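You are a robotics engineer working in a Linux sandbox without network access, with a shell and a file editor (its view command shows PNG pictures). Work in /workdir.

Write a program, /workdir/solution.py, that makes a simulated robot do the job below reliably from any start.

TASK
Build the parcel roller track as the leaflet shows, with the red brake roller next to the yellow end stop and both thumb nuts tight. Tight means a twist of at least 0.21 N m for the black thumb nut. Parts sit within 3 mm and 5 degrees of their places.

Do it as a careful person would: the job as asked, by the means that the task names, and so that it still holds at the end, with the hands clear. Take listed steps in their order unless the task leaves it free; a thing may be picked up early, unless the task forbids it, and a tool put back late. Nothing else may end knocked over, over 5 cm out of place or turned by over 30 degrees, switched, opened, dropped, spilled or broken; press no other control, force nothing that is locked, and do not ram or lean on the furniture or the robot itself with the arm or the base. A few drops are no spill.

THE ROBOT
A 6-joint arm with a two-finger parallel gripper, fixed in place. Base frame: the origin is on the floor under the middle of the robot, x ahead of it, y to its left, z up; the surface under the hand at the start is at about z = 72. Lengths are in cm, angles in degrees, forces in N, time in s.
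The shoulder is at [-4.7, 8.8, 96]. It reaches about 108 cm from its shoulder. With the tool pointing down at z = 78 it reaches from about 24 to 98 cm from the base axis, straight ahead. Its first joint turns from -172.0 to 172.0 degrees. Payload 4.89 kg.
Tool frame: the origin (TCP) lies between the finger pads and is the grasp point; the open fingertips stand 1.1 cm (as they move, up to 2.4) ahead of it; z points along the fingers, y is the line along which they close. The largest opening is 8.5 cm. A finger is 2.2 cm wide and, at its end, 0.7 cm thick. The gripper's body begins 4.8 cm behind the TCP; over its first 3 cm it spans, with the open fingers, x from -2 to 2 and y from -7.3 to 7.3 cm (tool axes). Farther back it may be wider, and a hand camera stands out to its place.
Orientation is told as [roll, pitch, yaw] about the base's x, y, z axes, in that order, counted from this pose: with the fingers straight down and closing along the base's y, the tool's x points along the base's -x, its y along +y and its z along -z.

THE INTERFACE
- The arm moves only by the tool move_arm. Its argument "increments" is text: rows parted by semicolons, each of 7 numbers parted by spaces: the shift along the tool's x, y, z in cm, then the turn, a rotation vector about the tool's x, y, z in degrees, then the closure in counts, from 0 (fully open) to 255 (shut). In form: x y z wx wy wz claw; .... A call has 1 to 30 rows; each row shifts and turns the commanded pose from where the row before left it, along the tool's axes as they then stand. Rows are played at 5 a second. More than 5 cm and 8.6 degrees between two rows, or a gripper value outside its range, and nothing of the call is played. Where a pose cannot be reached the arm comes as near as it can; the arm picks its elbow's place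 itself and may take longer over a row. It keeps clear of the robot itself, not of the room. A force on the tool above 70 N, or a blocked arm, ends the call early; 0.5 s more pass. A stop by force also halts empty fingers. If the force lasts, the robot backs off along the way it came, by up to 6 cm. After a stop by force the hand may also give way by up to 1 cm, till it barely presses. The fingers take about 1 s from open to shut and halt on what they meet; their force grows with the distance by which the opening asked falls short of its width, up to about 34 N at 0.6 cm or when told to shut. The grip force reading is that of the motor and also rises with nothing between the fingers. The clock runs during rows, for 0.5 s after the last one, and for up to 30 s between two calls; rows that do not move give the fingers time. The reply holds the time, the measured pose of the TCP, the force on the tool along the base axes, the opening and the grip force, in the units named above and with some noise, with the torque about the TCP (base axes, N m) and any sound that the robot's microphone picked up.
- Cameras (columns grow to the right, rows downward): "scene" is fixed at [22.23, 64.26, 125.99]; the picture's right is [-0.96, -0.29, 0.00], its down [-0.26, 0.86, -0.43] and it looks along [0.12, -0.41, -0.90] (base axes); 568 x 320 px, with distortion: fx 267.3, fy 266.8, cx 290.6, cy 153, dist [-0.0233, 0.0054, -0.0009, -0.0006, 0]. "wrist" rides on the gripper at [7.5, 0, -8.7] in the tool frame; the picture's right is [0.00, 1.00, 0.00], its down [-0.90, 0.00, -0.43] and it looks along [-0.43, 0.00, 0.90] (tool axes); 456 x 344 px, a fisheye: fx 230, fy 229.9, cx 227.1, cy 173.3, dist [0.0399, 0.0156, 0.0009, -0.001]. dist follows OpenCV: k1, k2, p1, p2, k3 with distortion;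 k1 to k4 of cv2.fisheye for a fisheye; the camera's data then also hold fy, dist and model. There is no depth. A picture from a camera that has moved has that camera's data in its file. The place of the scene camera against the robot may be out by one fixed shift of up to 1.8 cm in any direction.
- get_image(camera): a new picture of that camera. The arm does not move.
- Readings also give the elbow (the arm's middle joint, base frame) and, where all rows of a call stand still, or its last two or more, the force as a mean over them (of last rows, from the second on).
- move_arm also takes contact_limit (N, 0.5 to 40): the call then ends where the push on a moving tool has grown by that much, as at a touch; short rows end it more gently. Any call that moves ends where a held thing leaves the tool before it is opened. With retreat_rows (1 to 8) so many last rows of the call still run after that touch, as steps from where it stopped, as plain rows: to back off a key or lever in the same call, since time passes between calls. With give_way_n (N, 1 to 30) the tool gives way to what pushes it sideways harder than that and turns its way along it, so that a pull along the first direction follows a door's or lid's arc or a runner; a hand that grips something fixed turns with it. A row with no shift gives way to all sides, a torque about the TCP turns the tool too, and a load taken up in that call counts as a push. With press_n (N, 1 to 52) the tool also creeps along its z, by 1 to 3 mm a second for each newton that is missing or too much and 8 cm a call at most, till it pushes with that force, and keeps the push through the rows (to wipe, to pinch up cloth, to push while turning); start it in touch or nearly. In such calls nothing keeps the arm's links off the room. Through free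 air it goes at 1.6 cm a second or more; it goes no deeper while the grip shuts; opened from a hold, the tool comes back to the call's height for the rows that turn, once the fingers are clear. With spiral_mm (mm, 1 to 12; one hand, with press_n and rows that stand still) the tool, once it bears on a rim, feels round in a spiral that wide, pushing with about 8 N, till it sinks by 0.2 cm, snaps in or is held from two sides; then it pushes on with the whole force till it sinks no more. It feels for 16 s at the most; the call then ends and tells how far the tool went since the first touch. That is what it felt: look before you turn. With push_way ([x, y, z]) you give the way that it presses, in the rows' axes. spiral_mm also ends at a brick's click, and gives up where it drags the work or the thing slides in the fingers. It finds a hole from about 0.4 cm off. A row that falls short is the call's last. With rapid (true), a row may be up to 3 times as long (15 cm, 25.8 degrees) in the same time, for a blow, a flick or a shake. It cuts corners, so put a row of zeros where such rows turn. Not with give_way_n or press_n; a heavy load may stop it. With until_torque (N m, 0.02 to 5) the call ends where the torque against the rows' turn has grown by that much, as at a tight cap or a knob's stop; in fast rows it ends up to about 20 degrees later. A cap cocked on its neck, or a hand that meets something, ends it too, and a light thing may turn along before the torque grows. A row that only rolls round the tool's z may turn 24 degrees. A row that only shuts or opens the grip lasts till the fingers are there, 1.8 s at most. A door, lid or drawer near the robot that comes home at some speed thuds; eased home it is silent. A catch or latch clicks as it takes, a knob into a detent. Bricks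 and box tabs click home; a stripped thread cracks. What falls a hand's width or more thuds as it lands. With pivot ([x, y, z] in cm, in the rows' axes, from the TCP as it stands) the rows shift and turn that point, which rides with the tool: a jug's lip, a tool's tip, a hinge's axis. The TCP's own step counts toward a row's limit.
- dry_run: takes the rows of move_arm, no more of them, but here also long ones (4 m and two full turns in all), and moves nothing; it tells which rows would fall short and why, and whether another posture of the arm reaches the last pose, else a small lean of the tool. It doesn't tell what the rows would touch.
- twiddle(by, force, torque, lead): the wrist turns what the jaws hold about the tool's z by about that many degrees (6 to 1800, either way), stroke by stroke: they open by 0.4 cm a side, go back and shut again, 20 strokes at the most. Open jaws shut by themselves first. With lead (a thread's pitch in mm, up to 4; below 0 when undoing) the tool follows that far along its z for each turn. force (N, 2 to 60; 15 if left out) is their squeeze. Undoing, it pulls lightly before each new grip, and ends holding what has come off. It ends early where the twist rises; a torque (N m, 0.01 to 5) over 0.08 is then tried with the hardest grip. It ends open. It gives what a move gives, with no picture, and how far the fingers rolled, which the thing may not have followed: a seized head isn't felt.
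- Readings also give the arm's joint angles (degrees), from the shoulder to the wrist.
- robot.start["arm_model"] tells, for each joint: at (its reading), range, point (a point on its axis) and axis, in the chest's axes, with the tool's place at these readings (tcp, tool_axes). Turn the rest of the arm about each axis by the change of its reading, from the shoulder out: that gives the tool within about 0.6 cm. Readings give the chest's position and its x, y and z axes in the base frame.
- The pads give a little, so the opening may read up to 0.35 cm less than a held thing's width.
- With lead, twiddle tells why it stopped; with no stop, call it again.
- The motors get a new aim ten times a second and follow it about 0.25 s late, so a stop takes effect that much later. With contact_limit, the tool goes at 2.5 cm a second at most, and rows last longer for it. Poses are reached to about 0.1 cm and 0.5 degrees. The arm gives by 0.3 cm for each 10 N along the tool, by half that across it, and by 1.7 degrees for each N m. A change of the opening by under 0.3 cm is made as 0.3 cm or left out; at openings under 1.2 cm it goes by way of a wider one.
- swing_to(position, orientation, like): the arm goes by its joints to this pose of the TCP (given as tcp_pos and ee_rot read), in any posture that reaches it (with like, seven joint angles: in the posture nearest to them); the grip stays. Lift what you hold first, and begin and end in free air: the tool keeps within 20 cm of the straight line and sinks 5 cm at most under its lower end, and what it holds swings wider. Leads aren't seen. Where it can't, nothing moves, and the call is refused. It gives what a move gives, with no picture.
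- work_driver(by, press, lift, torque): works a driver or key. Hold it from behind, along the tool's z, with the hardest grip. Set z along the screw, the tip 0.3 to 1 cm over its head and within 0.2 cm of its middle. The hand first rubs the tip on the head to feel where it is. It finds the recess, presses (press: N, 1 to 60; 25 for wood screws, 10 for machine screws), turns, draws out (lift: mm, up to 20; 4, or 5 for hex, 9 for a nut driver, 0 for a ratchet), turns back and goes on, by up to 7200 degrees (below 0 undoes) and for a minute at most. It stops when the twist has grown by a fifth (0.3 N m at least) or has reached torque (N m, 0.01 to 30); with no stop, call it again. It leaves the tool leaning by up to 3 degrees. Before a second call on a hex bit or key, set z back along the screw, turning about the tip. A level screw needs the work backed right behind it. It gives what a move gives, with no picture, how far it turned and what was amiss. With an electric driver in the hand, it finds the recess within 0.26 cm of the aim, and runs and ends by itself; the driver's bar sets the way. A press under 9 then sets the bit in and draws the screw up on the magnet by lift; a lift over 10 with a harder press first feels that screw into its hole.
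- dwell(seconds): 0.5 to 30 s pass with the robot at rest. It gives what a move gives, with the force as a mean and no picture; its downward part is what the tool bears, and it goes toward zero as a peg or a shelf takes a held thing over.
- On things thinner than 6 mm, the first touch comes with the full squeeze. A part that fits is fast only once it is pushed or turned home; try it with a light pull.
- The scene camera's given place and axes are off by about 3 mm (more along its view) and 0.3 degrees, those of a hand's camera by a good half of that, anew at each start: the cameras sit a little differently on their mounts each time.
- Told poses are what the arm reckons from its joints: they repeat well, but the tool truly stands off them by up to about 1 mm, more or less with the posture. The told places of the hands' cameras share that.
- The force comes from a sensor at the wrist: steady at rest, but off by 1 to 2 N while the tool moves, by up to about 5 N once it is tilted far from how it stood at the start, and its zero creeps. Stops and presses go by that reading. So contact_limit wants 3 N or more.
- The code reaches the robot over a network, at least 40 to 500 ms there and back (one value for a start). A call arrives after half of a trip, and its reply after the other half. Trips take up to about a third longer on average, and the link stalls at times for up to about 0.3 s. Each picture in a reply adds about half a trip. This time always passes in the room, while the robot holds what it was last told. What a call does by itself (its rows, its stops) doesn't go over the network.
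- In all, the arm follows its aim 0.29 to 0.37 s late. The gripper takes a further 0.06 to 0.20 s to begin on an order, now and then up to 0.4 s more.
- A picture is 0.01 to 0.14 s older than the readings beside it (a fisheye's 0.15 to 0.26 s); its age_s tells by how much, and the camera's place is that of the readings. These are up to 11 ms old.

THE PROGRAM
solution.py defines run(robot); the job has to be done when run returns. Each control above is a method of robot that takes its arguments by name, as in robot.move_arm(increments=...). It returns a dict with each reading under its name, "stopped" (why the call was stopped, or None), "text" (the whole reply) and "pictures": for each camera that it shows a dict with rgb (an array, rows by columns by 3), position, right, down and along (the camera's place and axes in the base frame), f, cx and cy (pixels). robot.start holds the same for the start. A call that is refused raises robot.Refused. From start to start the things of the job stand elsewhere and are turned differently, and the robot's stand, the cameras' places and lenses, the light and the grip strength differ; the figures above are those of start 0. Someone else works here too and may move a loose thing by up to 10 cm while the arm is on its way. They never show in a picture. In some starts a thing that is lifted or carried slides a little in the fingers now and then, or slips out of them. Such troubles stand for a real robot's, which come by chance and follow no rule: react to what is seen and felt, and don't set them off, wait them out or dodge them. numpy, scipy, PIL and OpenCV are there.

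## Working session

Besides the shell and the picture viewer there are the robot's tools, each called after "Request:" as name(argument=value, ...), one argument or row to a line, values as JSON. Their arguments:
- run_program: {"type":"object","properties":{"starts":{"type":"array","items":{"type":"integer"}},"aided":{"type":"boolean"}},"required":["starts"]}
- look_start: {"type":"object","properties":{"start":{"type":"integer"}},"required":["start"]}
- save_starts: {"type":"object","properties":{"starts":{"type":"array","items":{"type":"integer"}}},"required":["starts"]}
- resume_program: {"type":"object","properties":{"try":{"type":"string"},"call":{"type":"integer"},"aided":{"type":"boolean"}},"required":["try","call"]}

Start 0 reads:
t: 0.0
tcp_pos: [25.78, 45.15, 99.77]
ee_rot: [0.0, 0.0, 0.1]
contact_force: [0.0, 0.0, 0.0]
ft_torque: [0.0, 0.0, 0.0]
width: 8.53
gripper_force: 0.0
joint angles: [50.6, 1.4, 0.0, 110.4, 111.7, 90.0, 50.4]
elbow: [6.1, 1.22, 138.49]
chest position: [-0.0, -0.0, 96.01]
chest axes: [[1.0, -0.0002, 0.0], [0.0002, 1.0, 0.0], [0.0, 0.0, 1.0]]
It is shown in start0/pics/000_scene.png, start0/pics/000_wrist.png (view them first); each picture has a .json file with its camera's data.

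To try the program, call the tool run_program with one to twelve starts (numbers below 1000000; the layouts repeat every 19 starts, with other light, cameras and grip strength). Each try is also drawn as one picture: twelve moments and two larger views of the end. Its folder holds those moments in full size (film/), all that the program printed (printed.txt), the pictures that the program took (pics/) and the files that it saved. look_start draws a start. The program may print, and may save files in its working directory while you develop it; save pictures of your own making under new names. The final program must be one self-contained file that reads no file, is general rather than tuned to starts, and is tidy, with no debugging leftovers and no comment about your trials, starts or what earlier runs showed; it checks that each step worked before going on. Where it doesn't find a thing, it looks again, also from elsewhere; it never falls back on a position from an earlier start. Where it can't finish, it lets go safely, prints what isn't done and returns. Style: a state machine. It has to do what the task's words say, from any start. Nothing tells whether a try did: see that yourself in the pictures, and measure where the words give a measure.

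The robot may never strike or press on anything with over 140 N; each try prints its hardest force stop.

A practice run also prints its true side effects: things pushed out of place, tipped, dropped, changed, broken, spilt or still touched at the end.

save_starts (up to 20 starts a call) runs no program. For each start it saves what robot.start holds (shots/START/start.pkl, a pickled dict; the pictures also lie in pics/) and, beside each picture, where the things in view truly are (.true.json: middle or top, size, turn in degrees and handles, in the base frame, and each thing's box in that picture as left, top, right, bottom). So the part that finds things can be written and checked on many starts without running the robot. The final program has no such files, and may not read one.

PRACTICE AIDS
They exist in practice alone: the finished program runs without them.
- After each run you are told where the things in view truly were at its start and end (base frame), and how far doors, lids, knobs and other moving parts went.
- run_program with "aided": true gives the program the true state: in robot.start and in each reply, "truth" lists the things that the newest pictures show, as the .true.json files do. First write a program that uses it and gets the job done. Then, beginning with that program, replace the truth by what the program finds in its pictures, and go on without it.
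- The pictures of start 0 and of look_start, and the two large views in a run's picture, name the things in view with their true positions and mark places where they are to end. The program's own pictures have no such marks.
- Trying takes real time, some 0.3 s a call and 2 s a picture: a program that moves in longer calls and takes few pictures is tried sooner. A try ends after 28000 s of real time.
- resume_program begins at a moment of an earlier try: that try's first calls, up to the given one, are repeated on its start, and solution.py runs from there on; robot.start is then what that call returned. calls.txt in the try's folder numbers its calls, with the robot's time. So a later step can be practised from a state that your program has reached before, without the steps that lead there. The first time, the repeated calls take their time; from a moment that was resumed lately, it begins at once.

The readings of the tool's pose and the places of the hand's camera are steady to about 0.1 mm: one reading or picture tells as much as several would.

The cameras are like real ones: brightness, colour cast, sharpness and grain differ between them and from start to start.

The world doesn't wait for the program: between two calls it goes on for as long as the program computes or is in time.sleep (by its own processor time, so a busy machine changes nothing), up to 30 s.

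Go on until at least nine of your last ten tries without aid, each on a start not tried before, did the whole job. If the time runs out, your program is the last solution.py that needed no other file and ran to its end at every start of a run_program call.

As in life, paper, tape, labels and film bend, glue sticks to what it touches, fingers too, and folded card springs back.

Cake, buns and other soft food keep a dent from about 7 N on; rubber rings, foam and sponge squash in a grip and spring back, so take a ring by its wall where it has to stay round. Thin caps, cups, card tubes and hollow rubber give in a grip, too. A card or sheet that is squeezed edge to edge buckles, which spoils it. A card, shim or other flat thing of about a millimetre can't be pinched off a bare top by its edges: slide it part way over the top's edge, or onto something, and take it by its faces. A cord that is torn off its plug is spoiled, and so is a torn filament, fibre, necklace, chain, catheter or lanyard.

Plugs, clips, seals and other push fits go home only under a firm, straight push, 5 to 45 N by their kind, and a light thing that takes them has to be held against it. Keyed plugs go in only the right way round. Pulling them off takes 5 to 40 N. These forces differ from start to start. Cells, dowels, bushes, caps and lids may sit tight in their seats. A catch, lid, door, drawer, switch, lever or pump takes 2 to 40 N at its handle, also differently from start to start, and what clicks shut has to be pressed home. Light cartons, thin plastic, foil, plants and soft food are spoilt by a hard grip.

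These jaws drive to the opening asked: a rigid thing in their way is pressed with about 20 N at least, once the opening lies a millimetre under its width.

```bash
cd /workdir; ls -laR . | head -50; cat start0/pics/*.json; nproc; free -g; python3 -c "import cv2, scipy, numpy; print(cv2.__version__, scipy.__version__, numpy.__version__)"
```

```text
.:
total 16
drwxr-xr-x  4 agent agent 4096 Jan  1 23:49 .
drwxr-xr-x 22 root  root  4096 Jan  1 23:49 ..
drwxr-xr-x  2 agent agent 4096 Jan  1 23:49 pics
drwxr-xr-x  3 agent agent 4096 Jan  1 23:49 start0

./pics:
total 8
drwxr-xr-x 2 agent agent 4096 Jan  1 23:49 .
drwxr-xr-x 4 agent agent 4096 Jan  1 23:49 ..

./start0:
total 12
drwxr-xr-x 3 agent agent 4096 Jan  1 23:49 .
drwxr-xr-x 4 agent agent 4096 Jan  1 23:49 ..
drwxr-xr-x 2 agent agent 4096 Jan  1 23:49 pics

./start0/pics:
total 504
drwxr-xr-x 2 agent agent   4096 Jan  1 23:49 .
drwxr-xr-x 3 agent agent   4096 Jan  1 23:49 ..
-rw-r--r-- 1 agent agent    277 Jan  1  1970 000_scene.json
-rw-r--r-- 1 agent agent 275352 Jan  1  1970 000_scene.png
-rw-r--r-- 1 agent agent    264 Jan  1  1970 000_wrist.json
-rw-r--r-- 1 agent agent 221015 Jan  1  1970 000_wrist.png
{"position": [22.23, 64.26, 125.99], "right": [-0.9581, -0.2863, 0.0], "down": [-0.2584, 0.8647, -0.4307], "along": [0.1233, -0.4127, -0.9025], "f": 267.3, "cx": 290.6, "cy": 153.0, "fy": 266.8, "dist": [-0.0233, 0.0054, -0.0009, -0.0006, 0], "model": "radial", "age_s": 0.105}{"position": [18.29, 45.07, 108.39], "right": [-0.0021, 1.0, -0.0], "down": [0.9023, 0.0019, 0.431], "along": [0.431, 0.0009, -0.9024], "f": 230.0, "cx": 227.1, "cy": 173.3, "fy": 229.9, "dist": [0.0399, 0.0156, 0.0009, -0.001], "model": "fisheye", "age_s": 0.157}2
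               total        used        free      shared  buff/cache   available
Mem:               3           0           3           0           0           3
Swap:              0           0           0
4.12.0 1.16.1 2.3.5
```

View /workdir/start0/pics/000_scene.png

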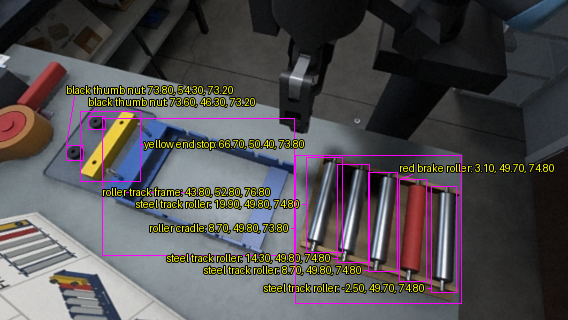

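View /workdir/start0/pics/000_wrist.png

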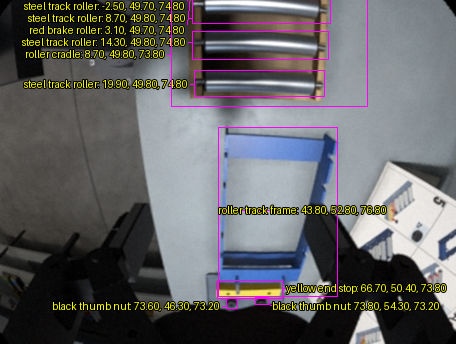

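Request:
save_starts(
  starts=[0,1,2,3,4,5,6,7,8,9,10,11,12,13,14,15,16,17,18],
)

```text
shots/0: start.pkl, pics/000_scene.true.json, pics/000_wrist.true.json
shots/1: start.pkl, pics/000_scene.true.json, pics/000_wrist.true.json
shots/2: start.pkl, pics/000_scene.true.json, pics/000_wrist.true.json
shots/3: start.pkl, pics/000_scene.true.json, pics/000_wrist.true.json
shots/4: start.pkl, pics/000_scene.true.json, pics/000_wrist.true.json
shots/5: start.pkl, pics/000_scene.true.json, pics/000_wrist.true.json
shots/6: start.pkl, pics/000_scene.true.json, pics/000_wrist.true.json
shots/7: start.pkl, pics/000_scene.true.json, pics/000_wrist.true.json
shots/8: start.pkl, pics/000_scene.true.json, pics/000_wrist.true.json
shots/9: start.pkl, pics/000_scene.true.json, pics/000_wrist.true.json
shots/10: start.pkl, pics/000_scene.true.json, pics/000_wrist.true.json
shots/11: start.pkl, pics/000_scene.true.json, pics/000_wrist.true.json
shots/12: start.pkl, pics/000_scene.true.json, pics/000_wrist.true.json
shots/13: start.pkl, pics/000_scene.true.json, pics/000_wrist.true.json
shots/14: start.pkl, pics/000_scene.true.json, pics/000_wrist.true.json
shots/15: start.pkl, pics/000_scene.true.json, pics/000_wrist.true.json
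shots/16: start.pkl, pics/000_scene.true.json, pics/000_wrist.true.json
shots/17: start.pkl, pics/000_scene.true.json, pics/000_wrist.true.json
shots/18: start.pkl, pics/000_scene.true.json, pics/000_wrist.true.json
```

Request:
look_start(
  start=1,
)

```text
t: 0.0
tcp_pos: [62.16, -3.82, 100.87]
ee_rot: [0.0, 0.0, 0.0]
contact_force: [0.0, 0.0, 0.0]
ft_torque: [0.0, 0.0, 0.0]
width: 8.51
gripper_force: 0.0
joint angles: [-17.7, 10.3, 0.0, 98.7, 109.0, 90.0, -17.7]
elbow: [13.51, -1.62, 137.8]
chest position: [-0.0, 0.01, 95.99]
chest axes: [[1.0, 0.0, 0.0], [0.0, 1.0, 0.0], [0.0, 0.0, 1.0]]
pictures: runs/002_start1/pics/000_scene.png, runs/002_start1/pics/000_wrist.png
```

```bash
cd /workdir; ls shots/0 shots/0/pics; cat shots/0/pics/000_scene.true.json; echo; python3 -c "
import pickle
d=pickle.load(open('shots/0/start.pkl','rb'))
for k,v in d.items():
    if k=='pictures':
        for c,p in v.items(): print(c,{a:(b if a!='rgb' else b.shape) for a,b in p.items()})
    else: print(k,v)
"
```

```text
shots/0:
pics
start.pkl

shots/0/pics:
000_scene.json
000_scene.png
000_scene.true.json
000_wrist.json
000_wrist.png
000_wrist.true.json
{"time_s": 0.0, "things": [{"name": "roller track frame", "centre": [43.8, 52.8, 76.8], "size": [32.0, 17.4, 9.6], "yaw": -2.0, "tilt": 0, "foot_top_z": [72.0, 81.6], "box": [102, 118, 294, 255]}, {"name": "steel track roller", "centre": [-2.5, 49.7, 74.8], "size": [3.2, 19.0, 3.2], "yaw": 0.0, "tilt": 0, "foot_top_z": [73.2, 76.4], "box": [431, 186, 456, 292]}, {"name": "steel track roller", "centre": [8.7, 49.8, 74.8], "size": [3.2, 19.0, 3.2], "yaw": 0.0, "tilt": 0, "foot_top_z": [73.2, 76.4], "box": [368, 172, 397, 271]}, {"name": "steel track roller", "centre": [14.3, 49.8, 74.8], "size": [3.2, 19.0, 3.2], "yaw": 0.0, "tilt":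 0, "foot_top_z": [73.2, 76.4], "box": [337, 164, 369, 262]}, {"name": "steel track roller", "centre": [19.9, 49.8, 74.8], "size": [3.2, 19.0, 3.2], "yaw": 0.0, "tilt": 0, "foot_top_z": [73.2, 76.4], "box": [306, 157, 342, 252]}, {"name": "red brake roller", "centre": [3.1, 49.7, 74.8], "size": [3.2, 19.0, 3.2], "yaw": 0.0, "tilt": 0, "foot_top_z": [73.2, 76.4], "box": [399, 179, 426, 281]}, {"name": "yellow end stop", "centre": [66.7, 50.4, 73.8], "size": [3.0, 15.6, 2.8], "yaw": -1.0, "tilt": 0, "foot_top_z": [72.4, 75.2], "box": [80, 111, 140, 181]}, {"name": "black thumb nut", "centre": [73.6, 46.3, 73.2], "size": [2.9, 2.9, 1.6], "yaw": -91.0, "tilt": 0, "foot_top_z": [72.4, 74.0], "box": [88, 116, 105, 129]}, {"name": "black thumb nut", "centre": [73.8, 54.3, 73.2], "size": [2.9, 2.9, 1.6], "yaw": -91.0, "tilt": 0, "foot_top_z": [72.4, 74.0], "box": [66, 145, 83, 160]}, {"name": "roller cradle", "centre": [8.7, 49.8, 73.8], "size": [28.0, 21.0, 3.6], "yaw": 0.0, "tilt": 0, "foot_top_z": [72.0, 75.6], "box": [295, 155, 461, 303]}]}
stopped None
text t: 0.0
tcp_pos: [25.78, 45.15, 99.77]
ee_rot: [0.0, 0.0, 0.1]
contact_force: [0.0, 0.0, 0.0]
ft_torque: [0.0, 0.0, 0.0]
width: 8.53
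gripper_force: 0.0
joint angles: [50.6, 1.4, 0.0, 110.4, 111.7, 90.0, 50.4]
elbow: [6.1, 1.22, 138.49]
chest position: [-0.0, -0.0, 96.01]
chest axes: [[1.0, -0.0002, 0.0], [0.0002, 1.0, 0.0], [0.0, 0.0, 1.0]]
t 0.0
tcp_pos [25.78, 45.15, 99.77]
ee_rot [0.0, 0.0, 0.1]
contact_force [0.0, 0.0, 0.0]
ft_torque [0.0, 0.0, 0.0]
width 8.53
gripper_force 0.0
joint angles [50.6, 1.4, 0.0, 110.4, 111.7, 90.0, 50.4]
elbow [6.1, 1.22, 138.49]
chest position [-0.0, -0.0, 96.01]
chest axes [[1.0, -0.0002, 0.0], [0.0002, 1.0, 0.0], [0.0, 0.0, 1.0]]
scene {'position': array([ 22.23,  64.26, 125.99]), 'right': array([-0.9581, -0.2863,  0.    ]), 'down': array([-0.2584,  0.8647, -0.4307]), 'along': array([ 0.1233, -0.4127, -0.9025]), 'f': 267.3, 'cx': 290.6, 'cy': 153.0, 'fy': 266.8, 'dist': array([-0.0233,  0.0054, -0.0009, -0.0006,  0.    ]), 'model': 'radial', 'age_s': 0.105, 'rgb': (320, 568, 3)}
wrist {'position': array([ 18.29,  45.07, 108.39]), 'right': array([-0.0021,  1.    , -0.    ]), 'down': array([0.9023, 0.0019, 0.431 ]), 'along': array([ 4.310e-01,  9.000e-04, -9.024e-01]), 'f': 230.0, 'cx': 227.1, 'cy': 173.3, 'fy': 229.9, 'dist': array([ 0.0399,  0.0156,  0.0009, -0.001 ]), 'model': 'fisheye', 'age_s': 0.157, 'rgb': (344, 456, 3)}
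arm_model {'at': [50.6, 1.38, 0.0, 110.35, 111.71, 90.03, 50.45], 'range': [[-170.0, 170.0], [-95.0, 112.0], [0.0, 0.0], [2.0, 164.0], [-66.0, 273.0], [-170.0, 170.0], [-175.0, 175.0]], 'point': [[6.0, 0.0, 0.0], [-4.66, 8.76, 0.0], [-4.66, 8.76, 0.0], [6.11, 1.23, 42.49], [29.22, 29.37, 27.97], [19.41, 37.43, 27.97], [25.76, 45.15, 17.97]], 'axis': [[0.0, 0.0, 1.0], [-0.7727, 0.6348, 0.0], [0.0, 0.0, 0.0], [-0.7727, 0.6348, 0.0], [0.7727, -0.6348, 0.0], [-0.6348, -0.7727, 0.0004], [0.0001, -0.0006, -1.0]], 'slides': [False, False, False, False, False, False, False], 'tcp': [25.76, 45.15, 3.77], 'tool_axes': [[-1.0, -0.0026, -0.0001], [-0.0026, 1.0, -0.0006], [0.0001, -0.0006, -1.0]]}
```

```bash
cd /workdir; mkdir -p tmp; python3 -c "
import cv2, numpy as np
for j,(a,b) in enumerate([(0,9),(9,19)]):
    ims=[cv2.imread(f'shots/{i}/pics/000_scene.png') for i in range(a,b)]
    print([im.shape for im in ims])
    while len(ims)%3: ims.append(np.zeros_like(ims[0]))
    cv2.imwrite(f'tmp/m{j}.png',np.vstack([np.hstack(ims[k:k+3]) for k in range(0,len(ims),3)]))
"
```

```text
[(320, 568, 3), (320, 568, 3), (320, 568, 3), (320, 568, 3), (320, 568, 3), (320, 568, 3), (320, 568, 3), (320, 568, 3), (320, 568, 3)]
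[(320, 568, 3), (320, 568, 3), (320, 568, 3), (320, 568, 3), (320, 568, 3), (320, 568, 3), (320, 568, 3), (320, 568, 3), (320, 568, 3), (320, 568, 3)]
```

View /workdir/tmp/m0.png

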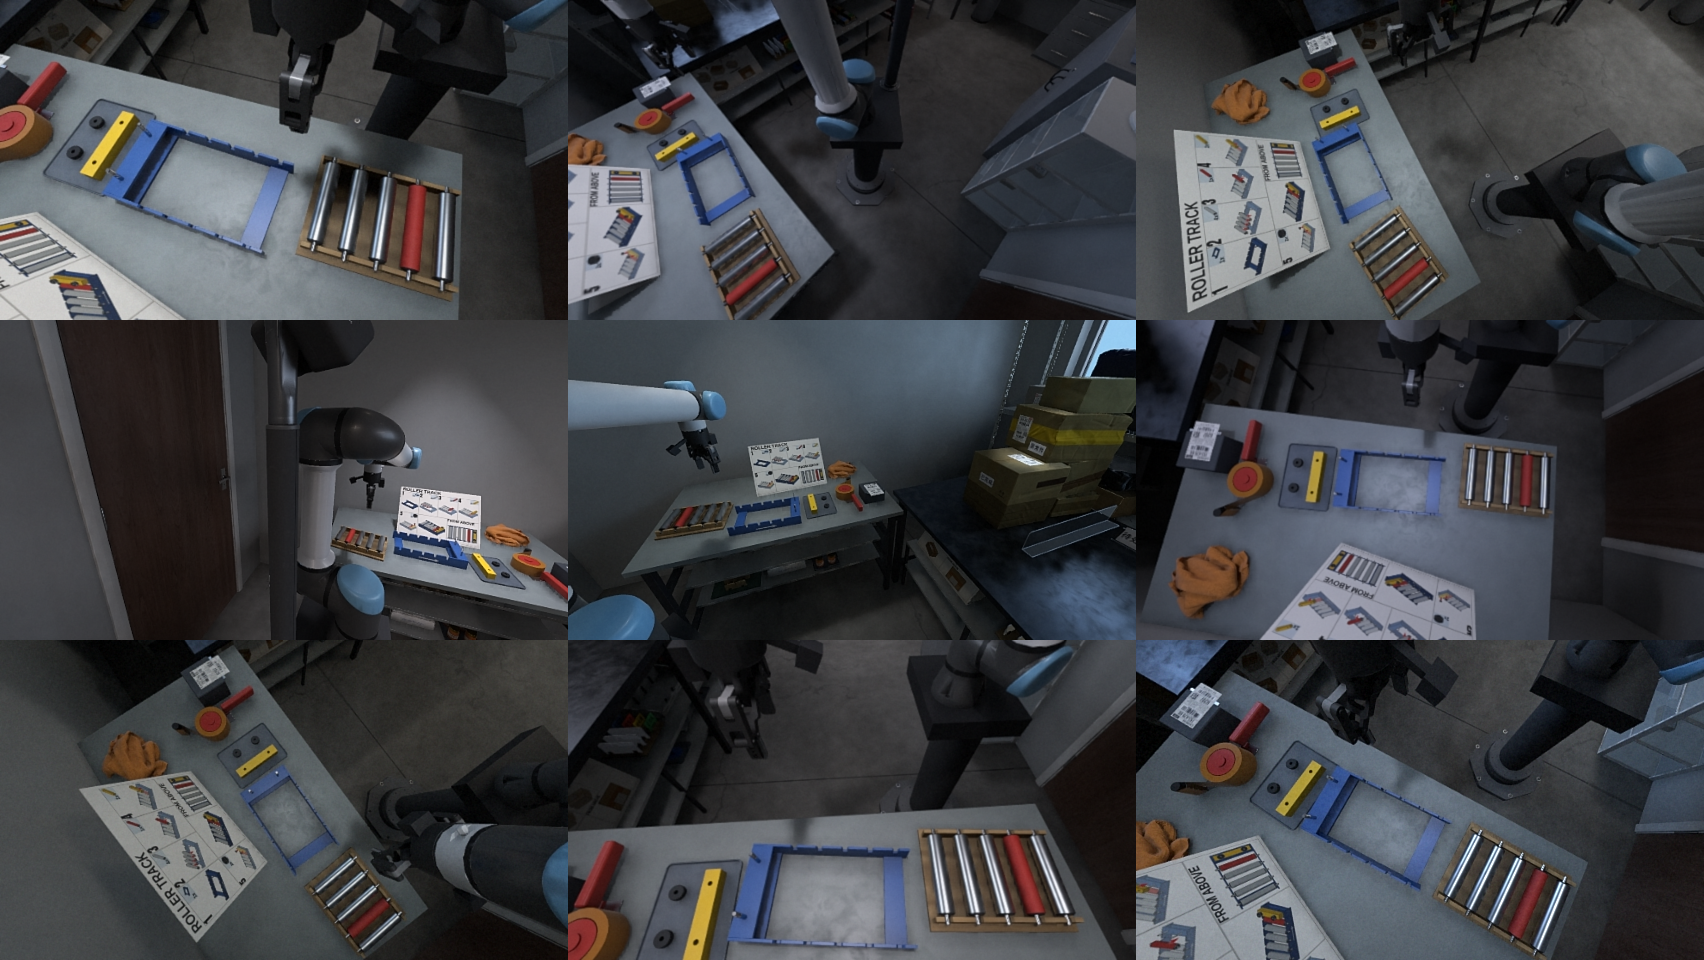

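View /workdir/tmp/m1.png

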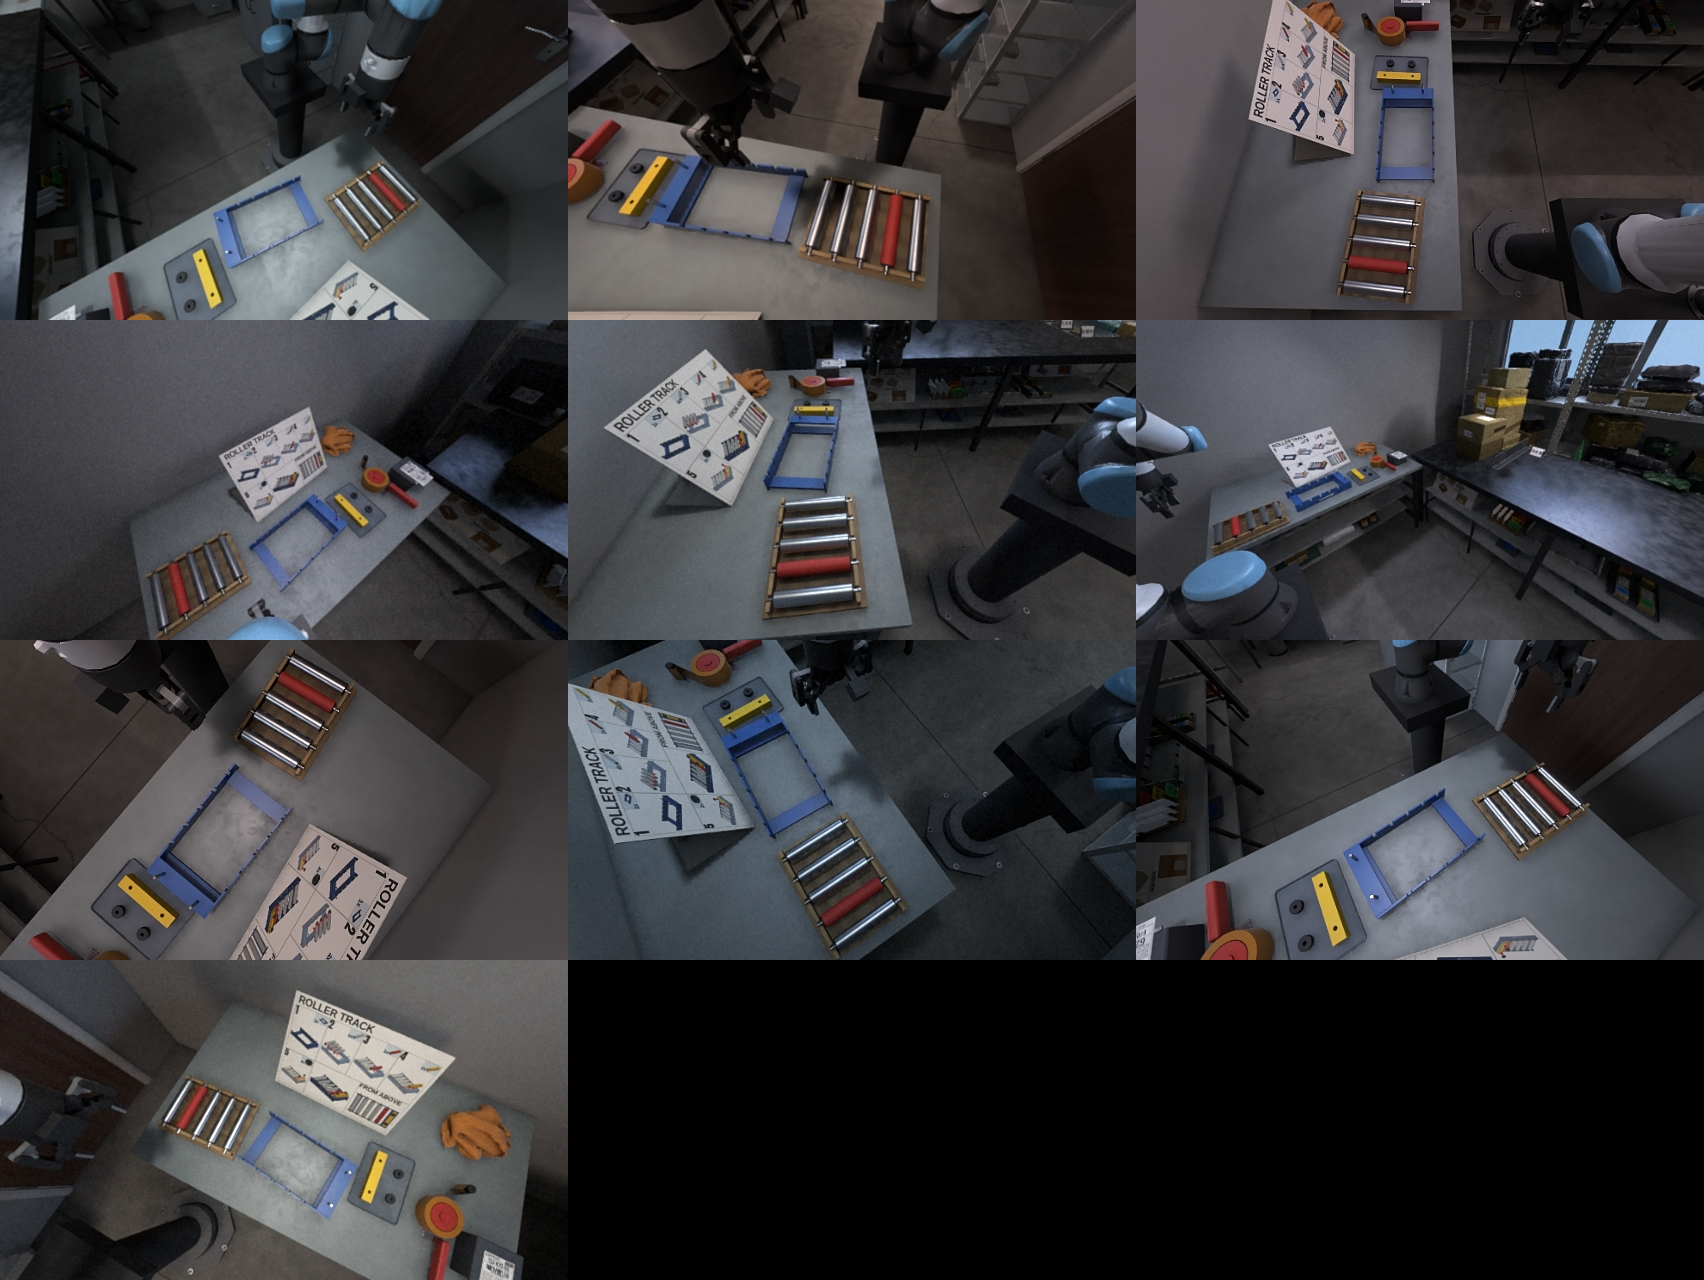

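```bash
cd /workdir; python3 -c "
import pickle,json,numpy as np
for i in range(19):
    d=pickle.load(open(f'shots/{i}/start.pkl','rb'))
    print('==',i,d['tcp_pos'],d['ee_rot'],d['joint angles'],d['chest position'],'sh',d['arm_model']['point'][1], 'scene',d['pictures']['scene']['position'], d['pictures']['scene']['f'], d['pictures']['wrist']['f'],d['pictures']['wrist']['position'])
    T={}
    for c in ['scene','wrist']:
        for t in json.load(open(f'shots/{i}/pics/000_{c}.true.json'))['things']:
            T[(t['name'],tuple(t['centre']))]=t
    for k,t in T.items():
        if 'steel' in k[0]: continue
        print('   ',t['name'],t['centre'],t['size'],t['yaw'],t['foot_top_z'], {a:b for a,b in t.items() if a not in ['name','centre','size','yaw','foot_top_z','box','tilt']})
"
```

```text
== 0 [25.78, 45.15, 99.77] [0.0, 0.0, 0.1] [50.6, 1.4, 0.0, 110.4, 111.7, 90.0, 50.4] [-0.0, -0.0, 96.01] sh [-4.66, 8.76, 0.0] scene [ 22.23  64.26 125.99] 267.3 230.0 [ 18.29  45.07 108.39]
    roller track frame [43.8, 52.8, 76.8] [32.0, 17.4, 9.6] -2.0 [72.0, 81.6] {}
    red brake roller [3.1, 49.7, 74.8] [3.2, 19.0, 3.2] 0.0 [73.2, 76.4] {}
    yellow end stop [66.7, 50.4, 73.8] [3.0, 15.6, 2.8] -1.0 [72.4, 75.2] {}
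    black thumb nut [73.6, 46.3, 73.2] [2.9, 2.9, 1.6] -91.0 [72.4, 74.0] {}
    black thumb nut [73.8, 54.3, 73.2] [2.9, 2.9, 1.6] -91.0 [72.4, 74.0] {}
    roller cradle [8.7, 49.8, 73.8] [28.0, 21.0, 3.6] 0.0 [72.0, 75.6] {}
== 1 [62.16, -3.82, 100.87] [0.0, 0.0, 0.0] [-17.7, 10.3, 0.0, 98.7, 109.0, 90.0, -17.7] [-0.0, 0.01, 95.99] sh [10.19, 13.15, 0.0] scene [  5.01  49.2  142.  ] 185.6 230.0 [ 54.69  -3.86 109.49]
    roller track frame [60.2, 25.6, 76.8] [32.0, 17.4, 9.6] -52.0 [72.0, 81.6] {}
    red brake roller [36.3, 58.8, 74.8] [3.2, 19.0, 3.2] -49.0 [73.2, 76.4] {}
    yellow end stop [80.8, 13.1, 73.8] [3.0, 15.6, 2.8] -44.0 [72.4, 75.2] {}
    black thumb nut [83.0, 5.3, 73.2] [2.9, 2.9, 1.6] -134.0 [72.4, 74.0] {}
    black thumb nut [88.6, 11.0, 73.2] [2.9, 2.9, 1.6] -134.0 [72.4, 74.0] {}
    end stop tray [83.3, 10.6, 72.4] [16.0, 21.0, 0.9] -44.0 [72.0, 72.9] {}
    red tape gun [94.7, -2.3, 74.9] [30.7, 12.5, 5.8] 47.0 [72.0, 77.8] {'handles': [[89.6, -10.3, 74.9]]}
    new waybill label [99.7, -15.6, 79.5] [7.6, 11.4, 0.0] -45.0 [79.4, 79.6] {}
== 2 [54.07, 35.22, 104.97] [0.0, 0.0, 0.0] [23.2, 13.3, 0.0, 88.8, 102.0, 90.0, 23.2] [-0.01, 0.02, 96.01] sh [0.56, 12.68, 0.0] scene [ 22.46  49.77 141.89] 185.6 230.0 [ 46.59  35.16 113.6 ]
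    roller track frame [45.8, 68.4, 76.8] [32.0, 17.4, 9.6] 1.0 [72.0, 81.6] {}
    red brake roller [6.0, 65.2, 74.8] [3.2, 19.0, 3.2] 10.0 [73.2, 76.4] {}
    yellow end stop [68.0, 65.0, 73.8] [3.0, 15.6, 2.8] 0.0 [72.4, 75.2] {}
    black thumb nut [75.0, 61.0, 73.2] [2.9, 2.9, 1.6] -90.0 [72.4, 74.0] {}
    black thumb nut [75.0, 69.0, 73.2] [2.9, 2.9, 1.6] -90.0 [72.4, 74.0] {}
== 3 [7.86, 50.15, 103.97] [0.1, 0.0, 0.0] [72.4, 0.7, 0.0, 104.6, 105.4, 90.0, 72.4] [0.01, -0.0, 95.98] sh [-7.15, 4.18, 0.0] scene [  4.43 -48.36 143.14] 214.4 230.0 [  0.38  50.1  112.56]
    roller track frame [39.8, 69.1, 76.8] [32.0, 17.4, 9.6] -4.0 [72.0, 81.6] {}
    red brake roller [0.3, 66.7, 74.8] [3.2, 19.0, 3.2] -10.0 [73.2, 76.4] {}
    yellow end stop [63.0, 63.3, 73.8] [3.0, 15.6, 2.8] 1.0 [72.4, 75.2] {}
    black thumb nut [70.0, 59.4, 73.2] [2.9, 2.9, 1.6] -89.0 [72.4, 74.0] {}
    black thumb nut [69.9, 67.4, 73.2] [2.9, 2.9, 1.6] -89.0 [72.4, 74.0] {}
    roller cradle [5.8, 65.8, 73.8] [28.0, 21.0, 3.6] -10.0 [72.0, 75.6] {}
== 4 [47.23, 32.16, 107.43] [0.0, 0.2, 0.0] [23.1, 2.7, 0.0, 97.3, 99.8, 89.9, 23.1] [-0.02, 0.02, 95.99] sh [0.6, 12.7, 0.0] scene [  6.45 -49.3  142.81] 215.6 230.0 [ 39.77  32.13 116.07]
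    roller track frame [65.0, 29.4, 76.8] [32.0, 17.4, 9.6] -48.0 [72.0, 81.6] {}
    red brake roller [44.6, 64.0, 74.8] [3.2, 19.0, 3.2] -49.0 [73.2, 76.4] {}
    yellow end stop [83.4, 15.6, 73.8] [3.0, 15.6, 2.8] -45.0 [72.4, 75.2] {}
    black thumb nut [85.6, 7.8, 73.2] [2.9, 2.9, 1.6] -135.0 [72.4, 74.0] {}
    black thumb nut [91.2, 13.5, 73.2] [2.9, 2.9, 1.6] -135.0 [72.4, 74.0] {}
    roller cradle [48.3, 59.8, 73.8] [28.0, 21.0, 3.6] -49.0 [72.0, 75.6] {}
== 5 [27.84, 40.31, 100.27] [0.0, -0.1, -0.1] [44.6, -3.8, 0.0, 114.6, 110.8, 90.1, 44.7] [0.01, -0.01, 95.99] sh [-3.69, 9.83, 0.0] scene [ 22.03  64.72 141.84] 218.7 230.0 [ 20.35  40.25 108.88]
    roller track frame [34.5, 59.0, 76.8] [32.0, 17.4, 9.6] 3.0 [72.0, 81.6] {}
    red brake roller [-6.3, 53.2, 74.8] [3.2, 19.0, 3.2] 1.0 [73.2, 76.4] {}
    yellow end stop [58.0, 60.2, 73.8] [3.0, 15.6, 2.8] 2.0 [72.4, 75.2] {}
    black thumb nut [65.2, 56.5, 73.2] [2.9, 2.9, 1.6] -88.0 [72.4, 74.0] {}
    black thumb nut [64.9, 64.5, 73.2] [2.9, 2.9, 1.6] -88.0 [72.4, 74.0] {}
    roller cradle [-0.7, 53.3, 73.8] [28.0, 21.0, 3.6] 1.0 [72.0, 75.6] {}
== 6 [25.14, 50.98, 102.63] [0.0, 0.0, 0.0] [55.2, 7.1, 0.0, 99.7, 106.8, 90.0, 55.2] [0.0, 0.0, 96.01] sh [-5.33, 7.88, 0.0] scene [ 40.17  64.88 141.83] 195.2 230.0 [ 17.66  50.94 111.25]
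    roller track frame [40.0, 66.0, 76.8] [32.0, 17.4, 9.6] 0.0 [72.0, 81.6] {}
    red brake roller [-0.4, 63.4, 74.8] [3.2, 19.0, 3.2] 4.0 [73.2, 76.4] {}
    yellow end stop [62.7, 63.7, 73.8] [3.0, 15.6, 2.8] 2.0 [72.4, 75.2] {}
    black thumb nut [69.9, 59.9, 73.2] [2.9, 2.9, 1.6] -88.0 [72.4, 74.0] {}
    black thumb nut [69.6, 67.9, 73.2] [2.9, 2.9, 1.6] -88.0 [72.4, 74.0] {}
    roller cradle [5.2, 63.7, 73.8] [28.0, 21.0, 3.6] 4.0 [72.0, 75.6] {}
== 7 [51.5, 35.79, 100.93] [0.0, 0.1, 0.0] [24.8, 12.4, 0.0, 96.0, 108.3, 89.9, 24.8] [-0.01, -0.01, 95.98] sh [0.22, 12.53, 0.0] scene [ 39.93  64.01 126.12] 247.3 230.0 [ 44.03  35.72 109.54]
    roller track frame [45.0, 53.2, 76.8] [32.0, 17.4, 9.6] -6.0 [72.0, 81.6] {}
    red brake roller [5.8, 52.2, 74.8] [3.2, 19.0, 3.2] -5.0 [73.2, 76.4] {}
    yellow end stop [68.0, 55.0, 73.8] [3.0, 15.6, 2.8] 0.0 [72.4, 75.2] {}
    black thumb nut [75.0, 51.0, 73.2] [2.9, 2.9, 1.6] -90.0 [72.4, 74.0] {}
    black thumb nut [75.0, 59.0, 73.2] [2.9, 2.9, 1.6] -90.0 [72.4, 74.0] {}
    end stop tray [71.5, 55.0, 72.4] [16.0, 21.0, 0.9] 0.0 [72.0, 72.9] {}
== 8 [36.15, 51.68, 99.44] [0.0, 0.1, 0.0] [46.8, 15.7, 0.0, 94.1, 109.7, 89.9, 46.8] [0.0, 0.01, 96.01] sh [-4.06, 9.44, 0.0] scene [ 22.19  64.67 125.85] 200.6 230.0 [ 28.65  51.64 108.04]
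    roller track frame [34.2, 67.9, 76.8] [32.0, 17.4, 9.6] 3.0 [72.0, 81.6] {}
    red brake roller [-5.6, 65.9, 74.8] [3.2, 19.0, 3.2] 0.0 [73.2, 76.4] {}
    yellow end stop [57.1, 69.7, 73.8] [3.0, 15.6, 2.8] -2.0 [72.4, 75.2] {}
    black thumb nut [64.0, 65.5, 73.2] [2.9, 2.9, 1.6] -92.0 [72.4, 74.0] {}
    black thumb nut [64.3, 73.5, 73.2] [2.9, 2.9, 1.6] -92.0 [72.4, 74.0] {}
    end stop tray [60.6, 69.6, 72.4] [16.0, 21.0, 0.9] -2.0 [72.0, 72.9] {}
== 9 [9.15, 46.6, 103.03] [0.0, 0.0, 0.0] [69.5, -3.8, 0.0, 110.4, 106.6, 90.0, 69.5] [-0.01, -0.01, 95.99] sh [-6.92, 4.84, 0.0] scene [ 39.53  64.24 142.06] 192.1 230.0 [  1.65  46.57 111.64]
    roller track frame [39.5, 49.9, 76.8] [32.0, 17.4, 9.6] -7.0 [72.0, 81.6] {}
    red brake roller [-0.6, 63.9, 74.8] [3.2, 19.0, 3.2] 1.0 [73.2, 76.4] {}
    yellow end stop [63.0, 55.0, 73.8] [3.0, 15.6, 2.8] 0.0 [72.4, 75.2] {}
    black thumb nut [70.0, 51.0, 73.2] [2.9, 2.9, 1.6] -90.0 [72.4, 74.0] {}
    black thumb nut [70.0, 59.0, 73.2] [2.9, 2.9, 1.6] -90.0 [72.4, 74.0] {}
    roller cradle [5.0, 64.0, 73.8] [28.0, 21.0, 3.6] 1.0 [72.0, 75.6] {}
== 10 [24.94, 48.28, 98.45] [0.1, 0.0, 0.0] [53.6, 5.6, 0.0, 107.9, 113.6, 90.0, 53.6] [-0.0, -0.0, 95.99] sh [-5.11, 8.19, 0.0] scene [  5.19  64.11 126.06] 214.3 230.0 [ 17.44  48.22 107.08]
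    roller track frame [38.6, 53.4, 76.8] [32.0, 17.4, 9.6] 5.0 [72.0, 81.6] {}
    red brake roller [-0.3, 52.6, 74.8] [3.2, 19.0, 3.2] 0.0 [73.2, 76.4] {}
    yellow end stop [62.8, 55.3, 73.8] [3.0, 15.6, 2.8] 4.0 [72.4, 75.2] {}
    black thumb nut [70.0, 51.7, 73.2] [2.9, 2.9, 1.6] -86.0 [72.4, 74.0] {}
    black thumb nut [69.5, 59.7, 73.2] [2.9, 2.9, 1.6] -86.0 [72.4, 74.0] {}
    roller cradle [5.3, 52.6, 73.8] [28.0, 21.0, 3.6] 0.0 [72.0, 75.6] {}
== 11 [51.63, 21.78, 99.89] [0.0, 0.0, 0.0] [10.2, 3.1, 0.0, 108.4, 111.5, 90.0, 10.1] [-0.01, 0.0, 96.01] sh [3.57, 13.58, 0.0] scene [  5.63  50.   141.93] 227.1 230.0 [ 44.18  21.73 108.5 ]
    roller track frame [38.0, 56.0, 76.8] [32.0, 17.4, 9.6] 0.0 [72.0, 81.6] {}
    red brake roller [-0.8, 62.2, 74.8] [3.2, 19.0, 3.2] -6.0 [73.2, 76.4] {}
    yellow end stop [60.7, 59.9, 73.8] [3.0, 15.6, 2.8] -2.0 [72.4, 75.2] {}
    black thumb nut [67.6, 55.6, 73.2] [2.9, 2.9, 1.6] -92.0 [72.4, 74.0] {}
    black thumb nut [67.9, 63.6, 73.2] [2.9, 2.9, 1.6] -92.0 [72.4, 74.0] {}
== 12 [19.64, 48.39, 97.47] [0.0, 0.0, 0.0] [58.8, 4.1, 0.0, 111.2, 115.2, 90.0, 58.8] [-0.0, 0.0, 96.0] sh [-5.81, 7.14, 0.0] scene [ 22.65  50.92 142.22] 185.6 230.0 [ 12.16  48.35 106.08]
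    roller track frame [39.7, 67.9, 76.8] [32.0, 17.4, 9.6] 6.0 [72.0, 81.6] {}
    red brake roller [-0.7, 76.6, 74.8] [3.2, 19.0, 3.2] -2.0 [73.2, 76.4] {}
    yellow end stop [63.0, 65.0, 73.8] [3.0, 15.6, 2.8] 0.0 [72.4, 75.2] {}
    black thumb nut [70.0, 61.0, 73.2] [2.9, 2.9, 1.6] -90.0 [72.4, 74.0] {}
    black thumb nut [70.0, 69.0, 73.2] [2.9, 2.9, 1.6] -90.0 [72.4, 74.0] {}
    roller cradle [4.9, 76.4, 73.8] [28.0, 21.0, 3.6] -2.0 [72.0, 75.6] {}
== 13 [52.68, 19.26, 103.26] [0.1, 0.0, -0.2] [7.0, 1.4, 0.0, 104.9, 106.3, 89.9, 7.2] [0.01, 0.01, 96.01] sh [4.32, 13.7, 0.0] scene [ 22.8   64.07 126.3 ] 230.7 230.0 [ 45.18  19.22 111.88]
    roller track frame [72.7, 31.7, 76.8] [32.0, 17.4, 9.6] -52.0 [72.0, 81.6] {}
    red brake roller [41.8, 56.2, 74.8] [3.2, 19.0, 3.2] -43.0 [73.2, 76.4] {}
    yellow end stop [89.0, 13.9, 73.8] [3.0, 15.6, 2.8] -49.0 [72.4, 75.2] {}
    black thumb nut [90.5, 6.0, 73.2] [2.9, 2.9, 1.6] -139.0 [72.4, 74.0] {}
    black thumb nut [96.6, 11.2, 73.2] [2.9, 2.9, 1.6] -139.0 [72.4, 74.0] {}
== 14 [-9.1, 48.66, 97.48] [-0.1, 0.0, 0.1] [92.0, 5.0, 0.0, 110.1, 115.0, 90.0, 91.9] [-0.0, -0.01, 96.0] sh [-7.79, -0.48, 0.0] scene [ 23.06 -48.88 142.68] 185.6 230.0 [-16.59  48.62 106.09]
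    roller track frame [38.7, 61.8, 76.8] [32.0, 17.4, 9.6] 4.0 [72.0, 81.6] {}
    red brake roller [-1.0, 57.1, 74.8] [3.2, 19.0, 3.2] 1.0 [73.2, 76.4] {}
    yellow end stop [63.6, 62.5, 73.8] [3.0, 15.6, 2.8] -1.0 [72.4, 75.2] {}
    roller cradle [4.6, 57.2, 73.8] [28.0, 21.0, 3.6] 1.0 [72.0, 75.6] {}
== 15 [19.48, 40.31, 103.24] [-0.1, 0.0, 0.0] [53.2, -10.0, 0.0, 115.4, 105.3, 90.0, 53.1] [0.01, 0.01, 96.01] sh [-5.04, 8.27, 0.0] scene [ 21.87  64.89 141.82] 276.3 230.0 [ 11.98  40.27 111.85]
    roller track frame [35.7, 54.3, 76.8] [32.0, 17.4, 9.6] 1.0 [72.0, 81.6] {}
    red brake roller [-5.3, 47.4, 74.8] [3.2, 19.0, 3.2] 7.0 [73.2, 76.4] {}
    yellow end stop [58.0, 50.0, 73.8] [3.0, 15.6, 2.8] 0.0 [72.4, 75.2] {}
    black thumb nut [65.0, 46.0, 73.2] [2.9, 2.9, 1.6] -90.0 [72.4, 74.0] {}
    black thumb nut [65.0, 54.0, 73.2] [2.9, 2.9, 1.6] -90.0 [72.4, 74.0] {}
    roller cradle [0.2, 48.1, 73.8] [28.0, 21.0, 3.6] 7.0 [72.0, 75.6] {}
== 16 [36.67, 50.35, 99.89] [0.0, 0.1, 0.0] [45.5, 14.3, 0.0, 95.2, 109.4, 90.0, 45.5] [-0.0, -0.0, 96.01] sh [-3.84, 9.67, 0.0] scene [  5.52  64.67 141.93] 269.5 230.0 [ 29.2   50.3  108.48]
    roller track frame [43.6, 67.8, 76.8] [32.0, 17.4, 9.6] -1.0 [72.0, 81.6] {}
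    red brake roller [4.3, 67.6, 74.8] [3.2, 19.0, 3.2] 1.0 [73.2, 76.4] {}
    yellow end stop [66.5, 66.5, 73.8] [3.0, 15.6, 2.8] 3.0 [72.4, 75.2] {}
    black thumb nut [73.7, 63.0, 73.2] [2.9, 2.9, 1.6] -87.0 [72.4, 74.0] {}
    black thumb nut [73.2, 70.9, 73.2] [2.9, 2.9, 1.6] -87.0 [72.4, 74.0] {}
    roller cradle [9.9, 67.7, 73.8] [28.0, 21.0, 3.6] 1.0 [72.0, 75.6] {}
== 17 [-0.71, 43.63, 100.54] [0.0, 0.0, 0.0] [81.1, -6.4, 0.0, 116.5, 110.1, 90.0, 81.1] [-0.0, -0.01, 96.01] sh [-7.63, 2.15, 0.0] scene [ 39.53  64.23 126.06] 193.6 230.0 [ -8.18  43.59 109.15]
    roller track frame [34.6, 51.9, 76.8] [32.0, 17.4, 9.6] 5.0 [72.0, 81.6] {}
    red brake roller [-6.7, 58.7, 74.8] [3.2, 19.0, 3.2] -1.0 [73.2, 76.4] {}
    yellow end stop [58.6, 53.7, 73.8] [3.0, 15.6, 2.8] 1.0 [72.4, 75.2] {}
    black thumb nut [65.6, 49.9, 73.2] [2.9, 2.9, 1.6] -89.0 [72.4, 74.0] {}
    black thumb nut [65.5, 57.9, 73.2] [2.9, 2.9, 1.6] -89.0 [72.4, 74.0] {}
    roller cradle [-1.1, 58.6, 73.8] [28.0, 21.0, 3.6] -1.0 [72.0, 75.6] {}
== 18 [4.74, 43.15, 103.85] [-0.1, 0.0, -0.1] [73.6, -9.3, 0.0, 113.9, 104.5, 90.0, 73.7] [-0.01, 0.01, 96.0] sh [-7.24, 3.89, 0.0] scene [ 39.77  50.48 141.9 ] 210.9 230.0 [ -2.73  43.13 112.45]
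    roller track frame [38.9, 55.6, 76.8] [32.0, 17.4, 9.6] -8.0 [72.0, 81.6] {}
    red brake roller [0.3, 56.9, 74.8] [3.2, 19.0, 3.2] 2.0 [73.2, 76.4] {}
    yellow end stop [62.1, 61.7, 73.8] [3.0, 15.6, 2.8] -1.0 [72.4, 75.2] {}
    black thumb nut [69.1, 57.6, 73.2] [2.9, 2.9, 1.6] -91.0 [72.4, 74.0] {}
    black thumb nut [69.1, 65.6, 73.2] [2.9, 2.9, 1.6] -91.0 [72.4, 74.0] {}
    roller cradle [5.9, 57.1, 73.8] [28.0, 21.0, 3.6] 2.0 [72.0, 75.6] {}
```

```bash
cd /workdir; python3 -c "
import cv2, numpy as np
ims=[cv2.imread(f'shots/{i}/pics/000_wrist.png') for i in range(19)]
print(set(im.shape for im in ims))
while len(ims)%4: ims.append(np.zeros_like(ims[0]))
cv2.imwrite(f'tmp/m2.png',np.vstack([np.hstack(ims[k:k+4]) for k in range(0,len(ims),4)]))
"
```

```text
{(344, 456, 3)}
```

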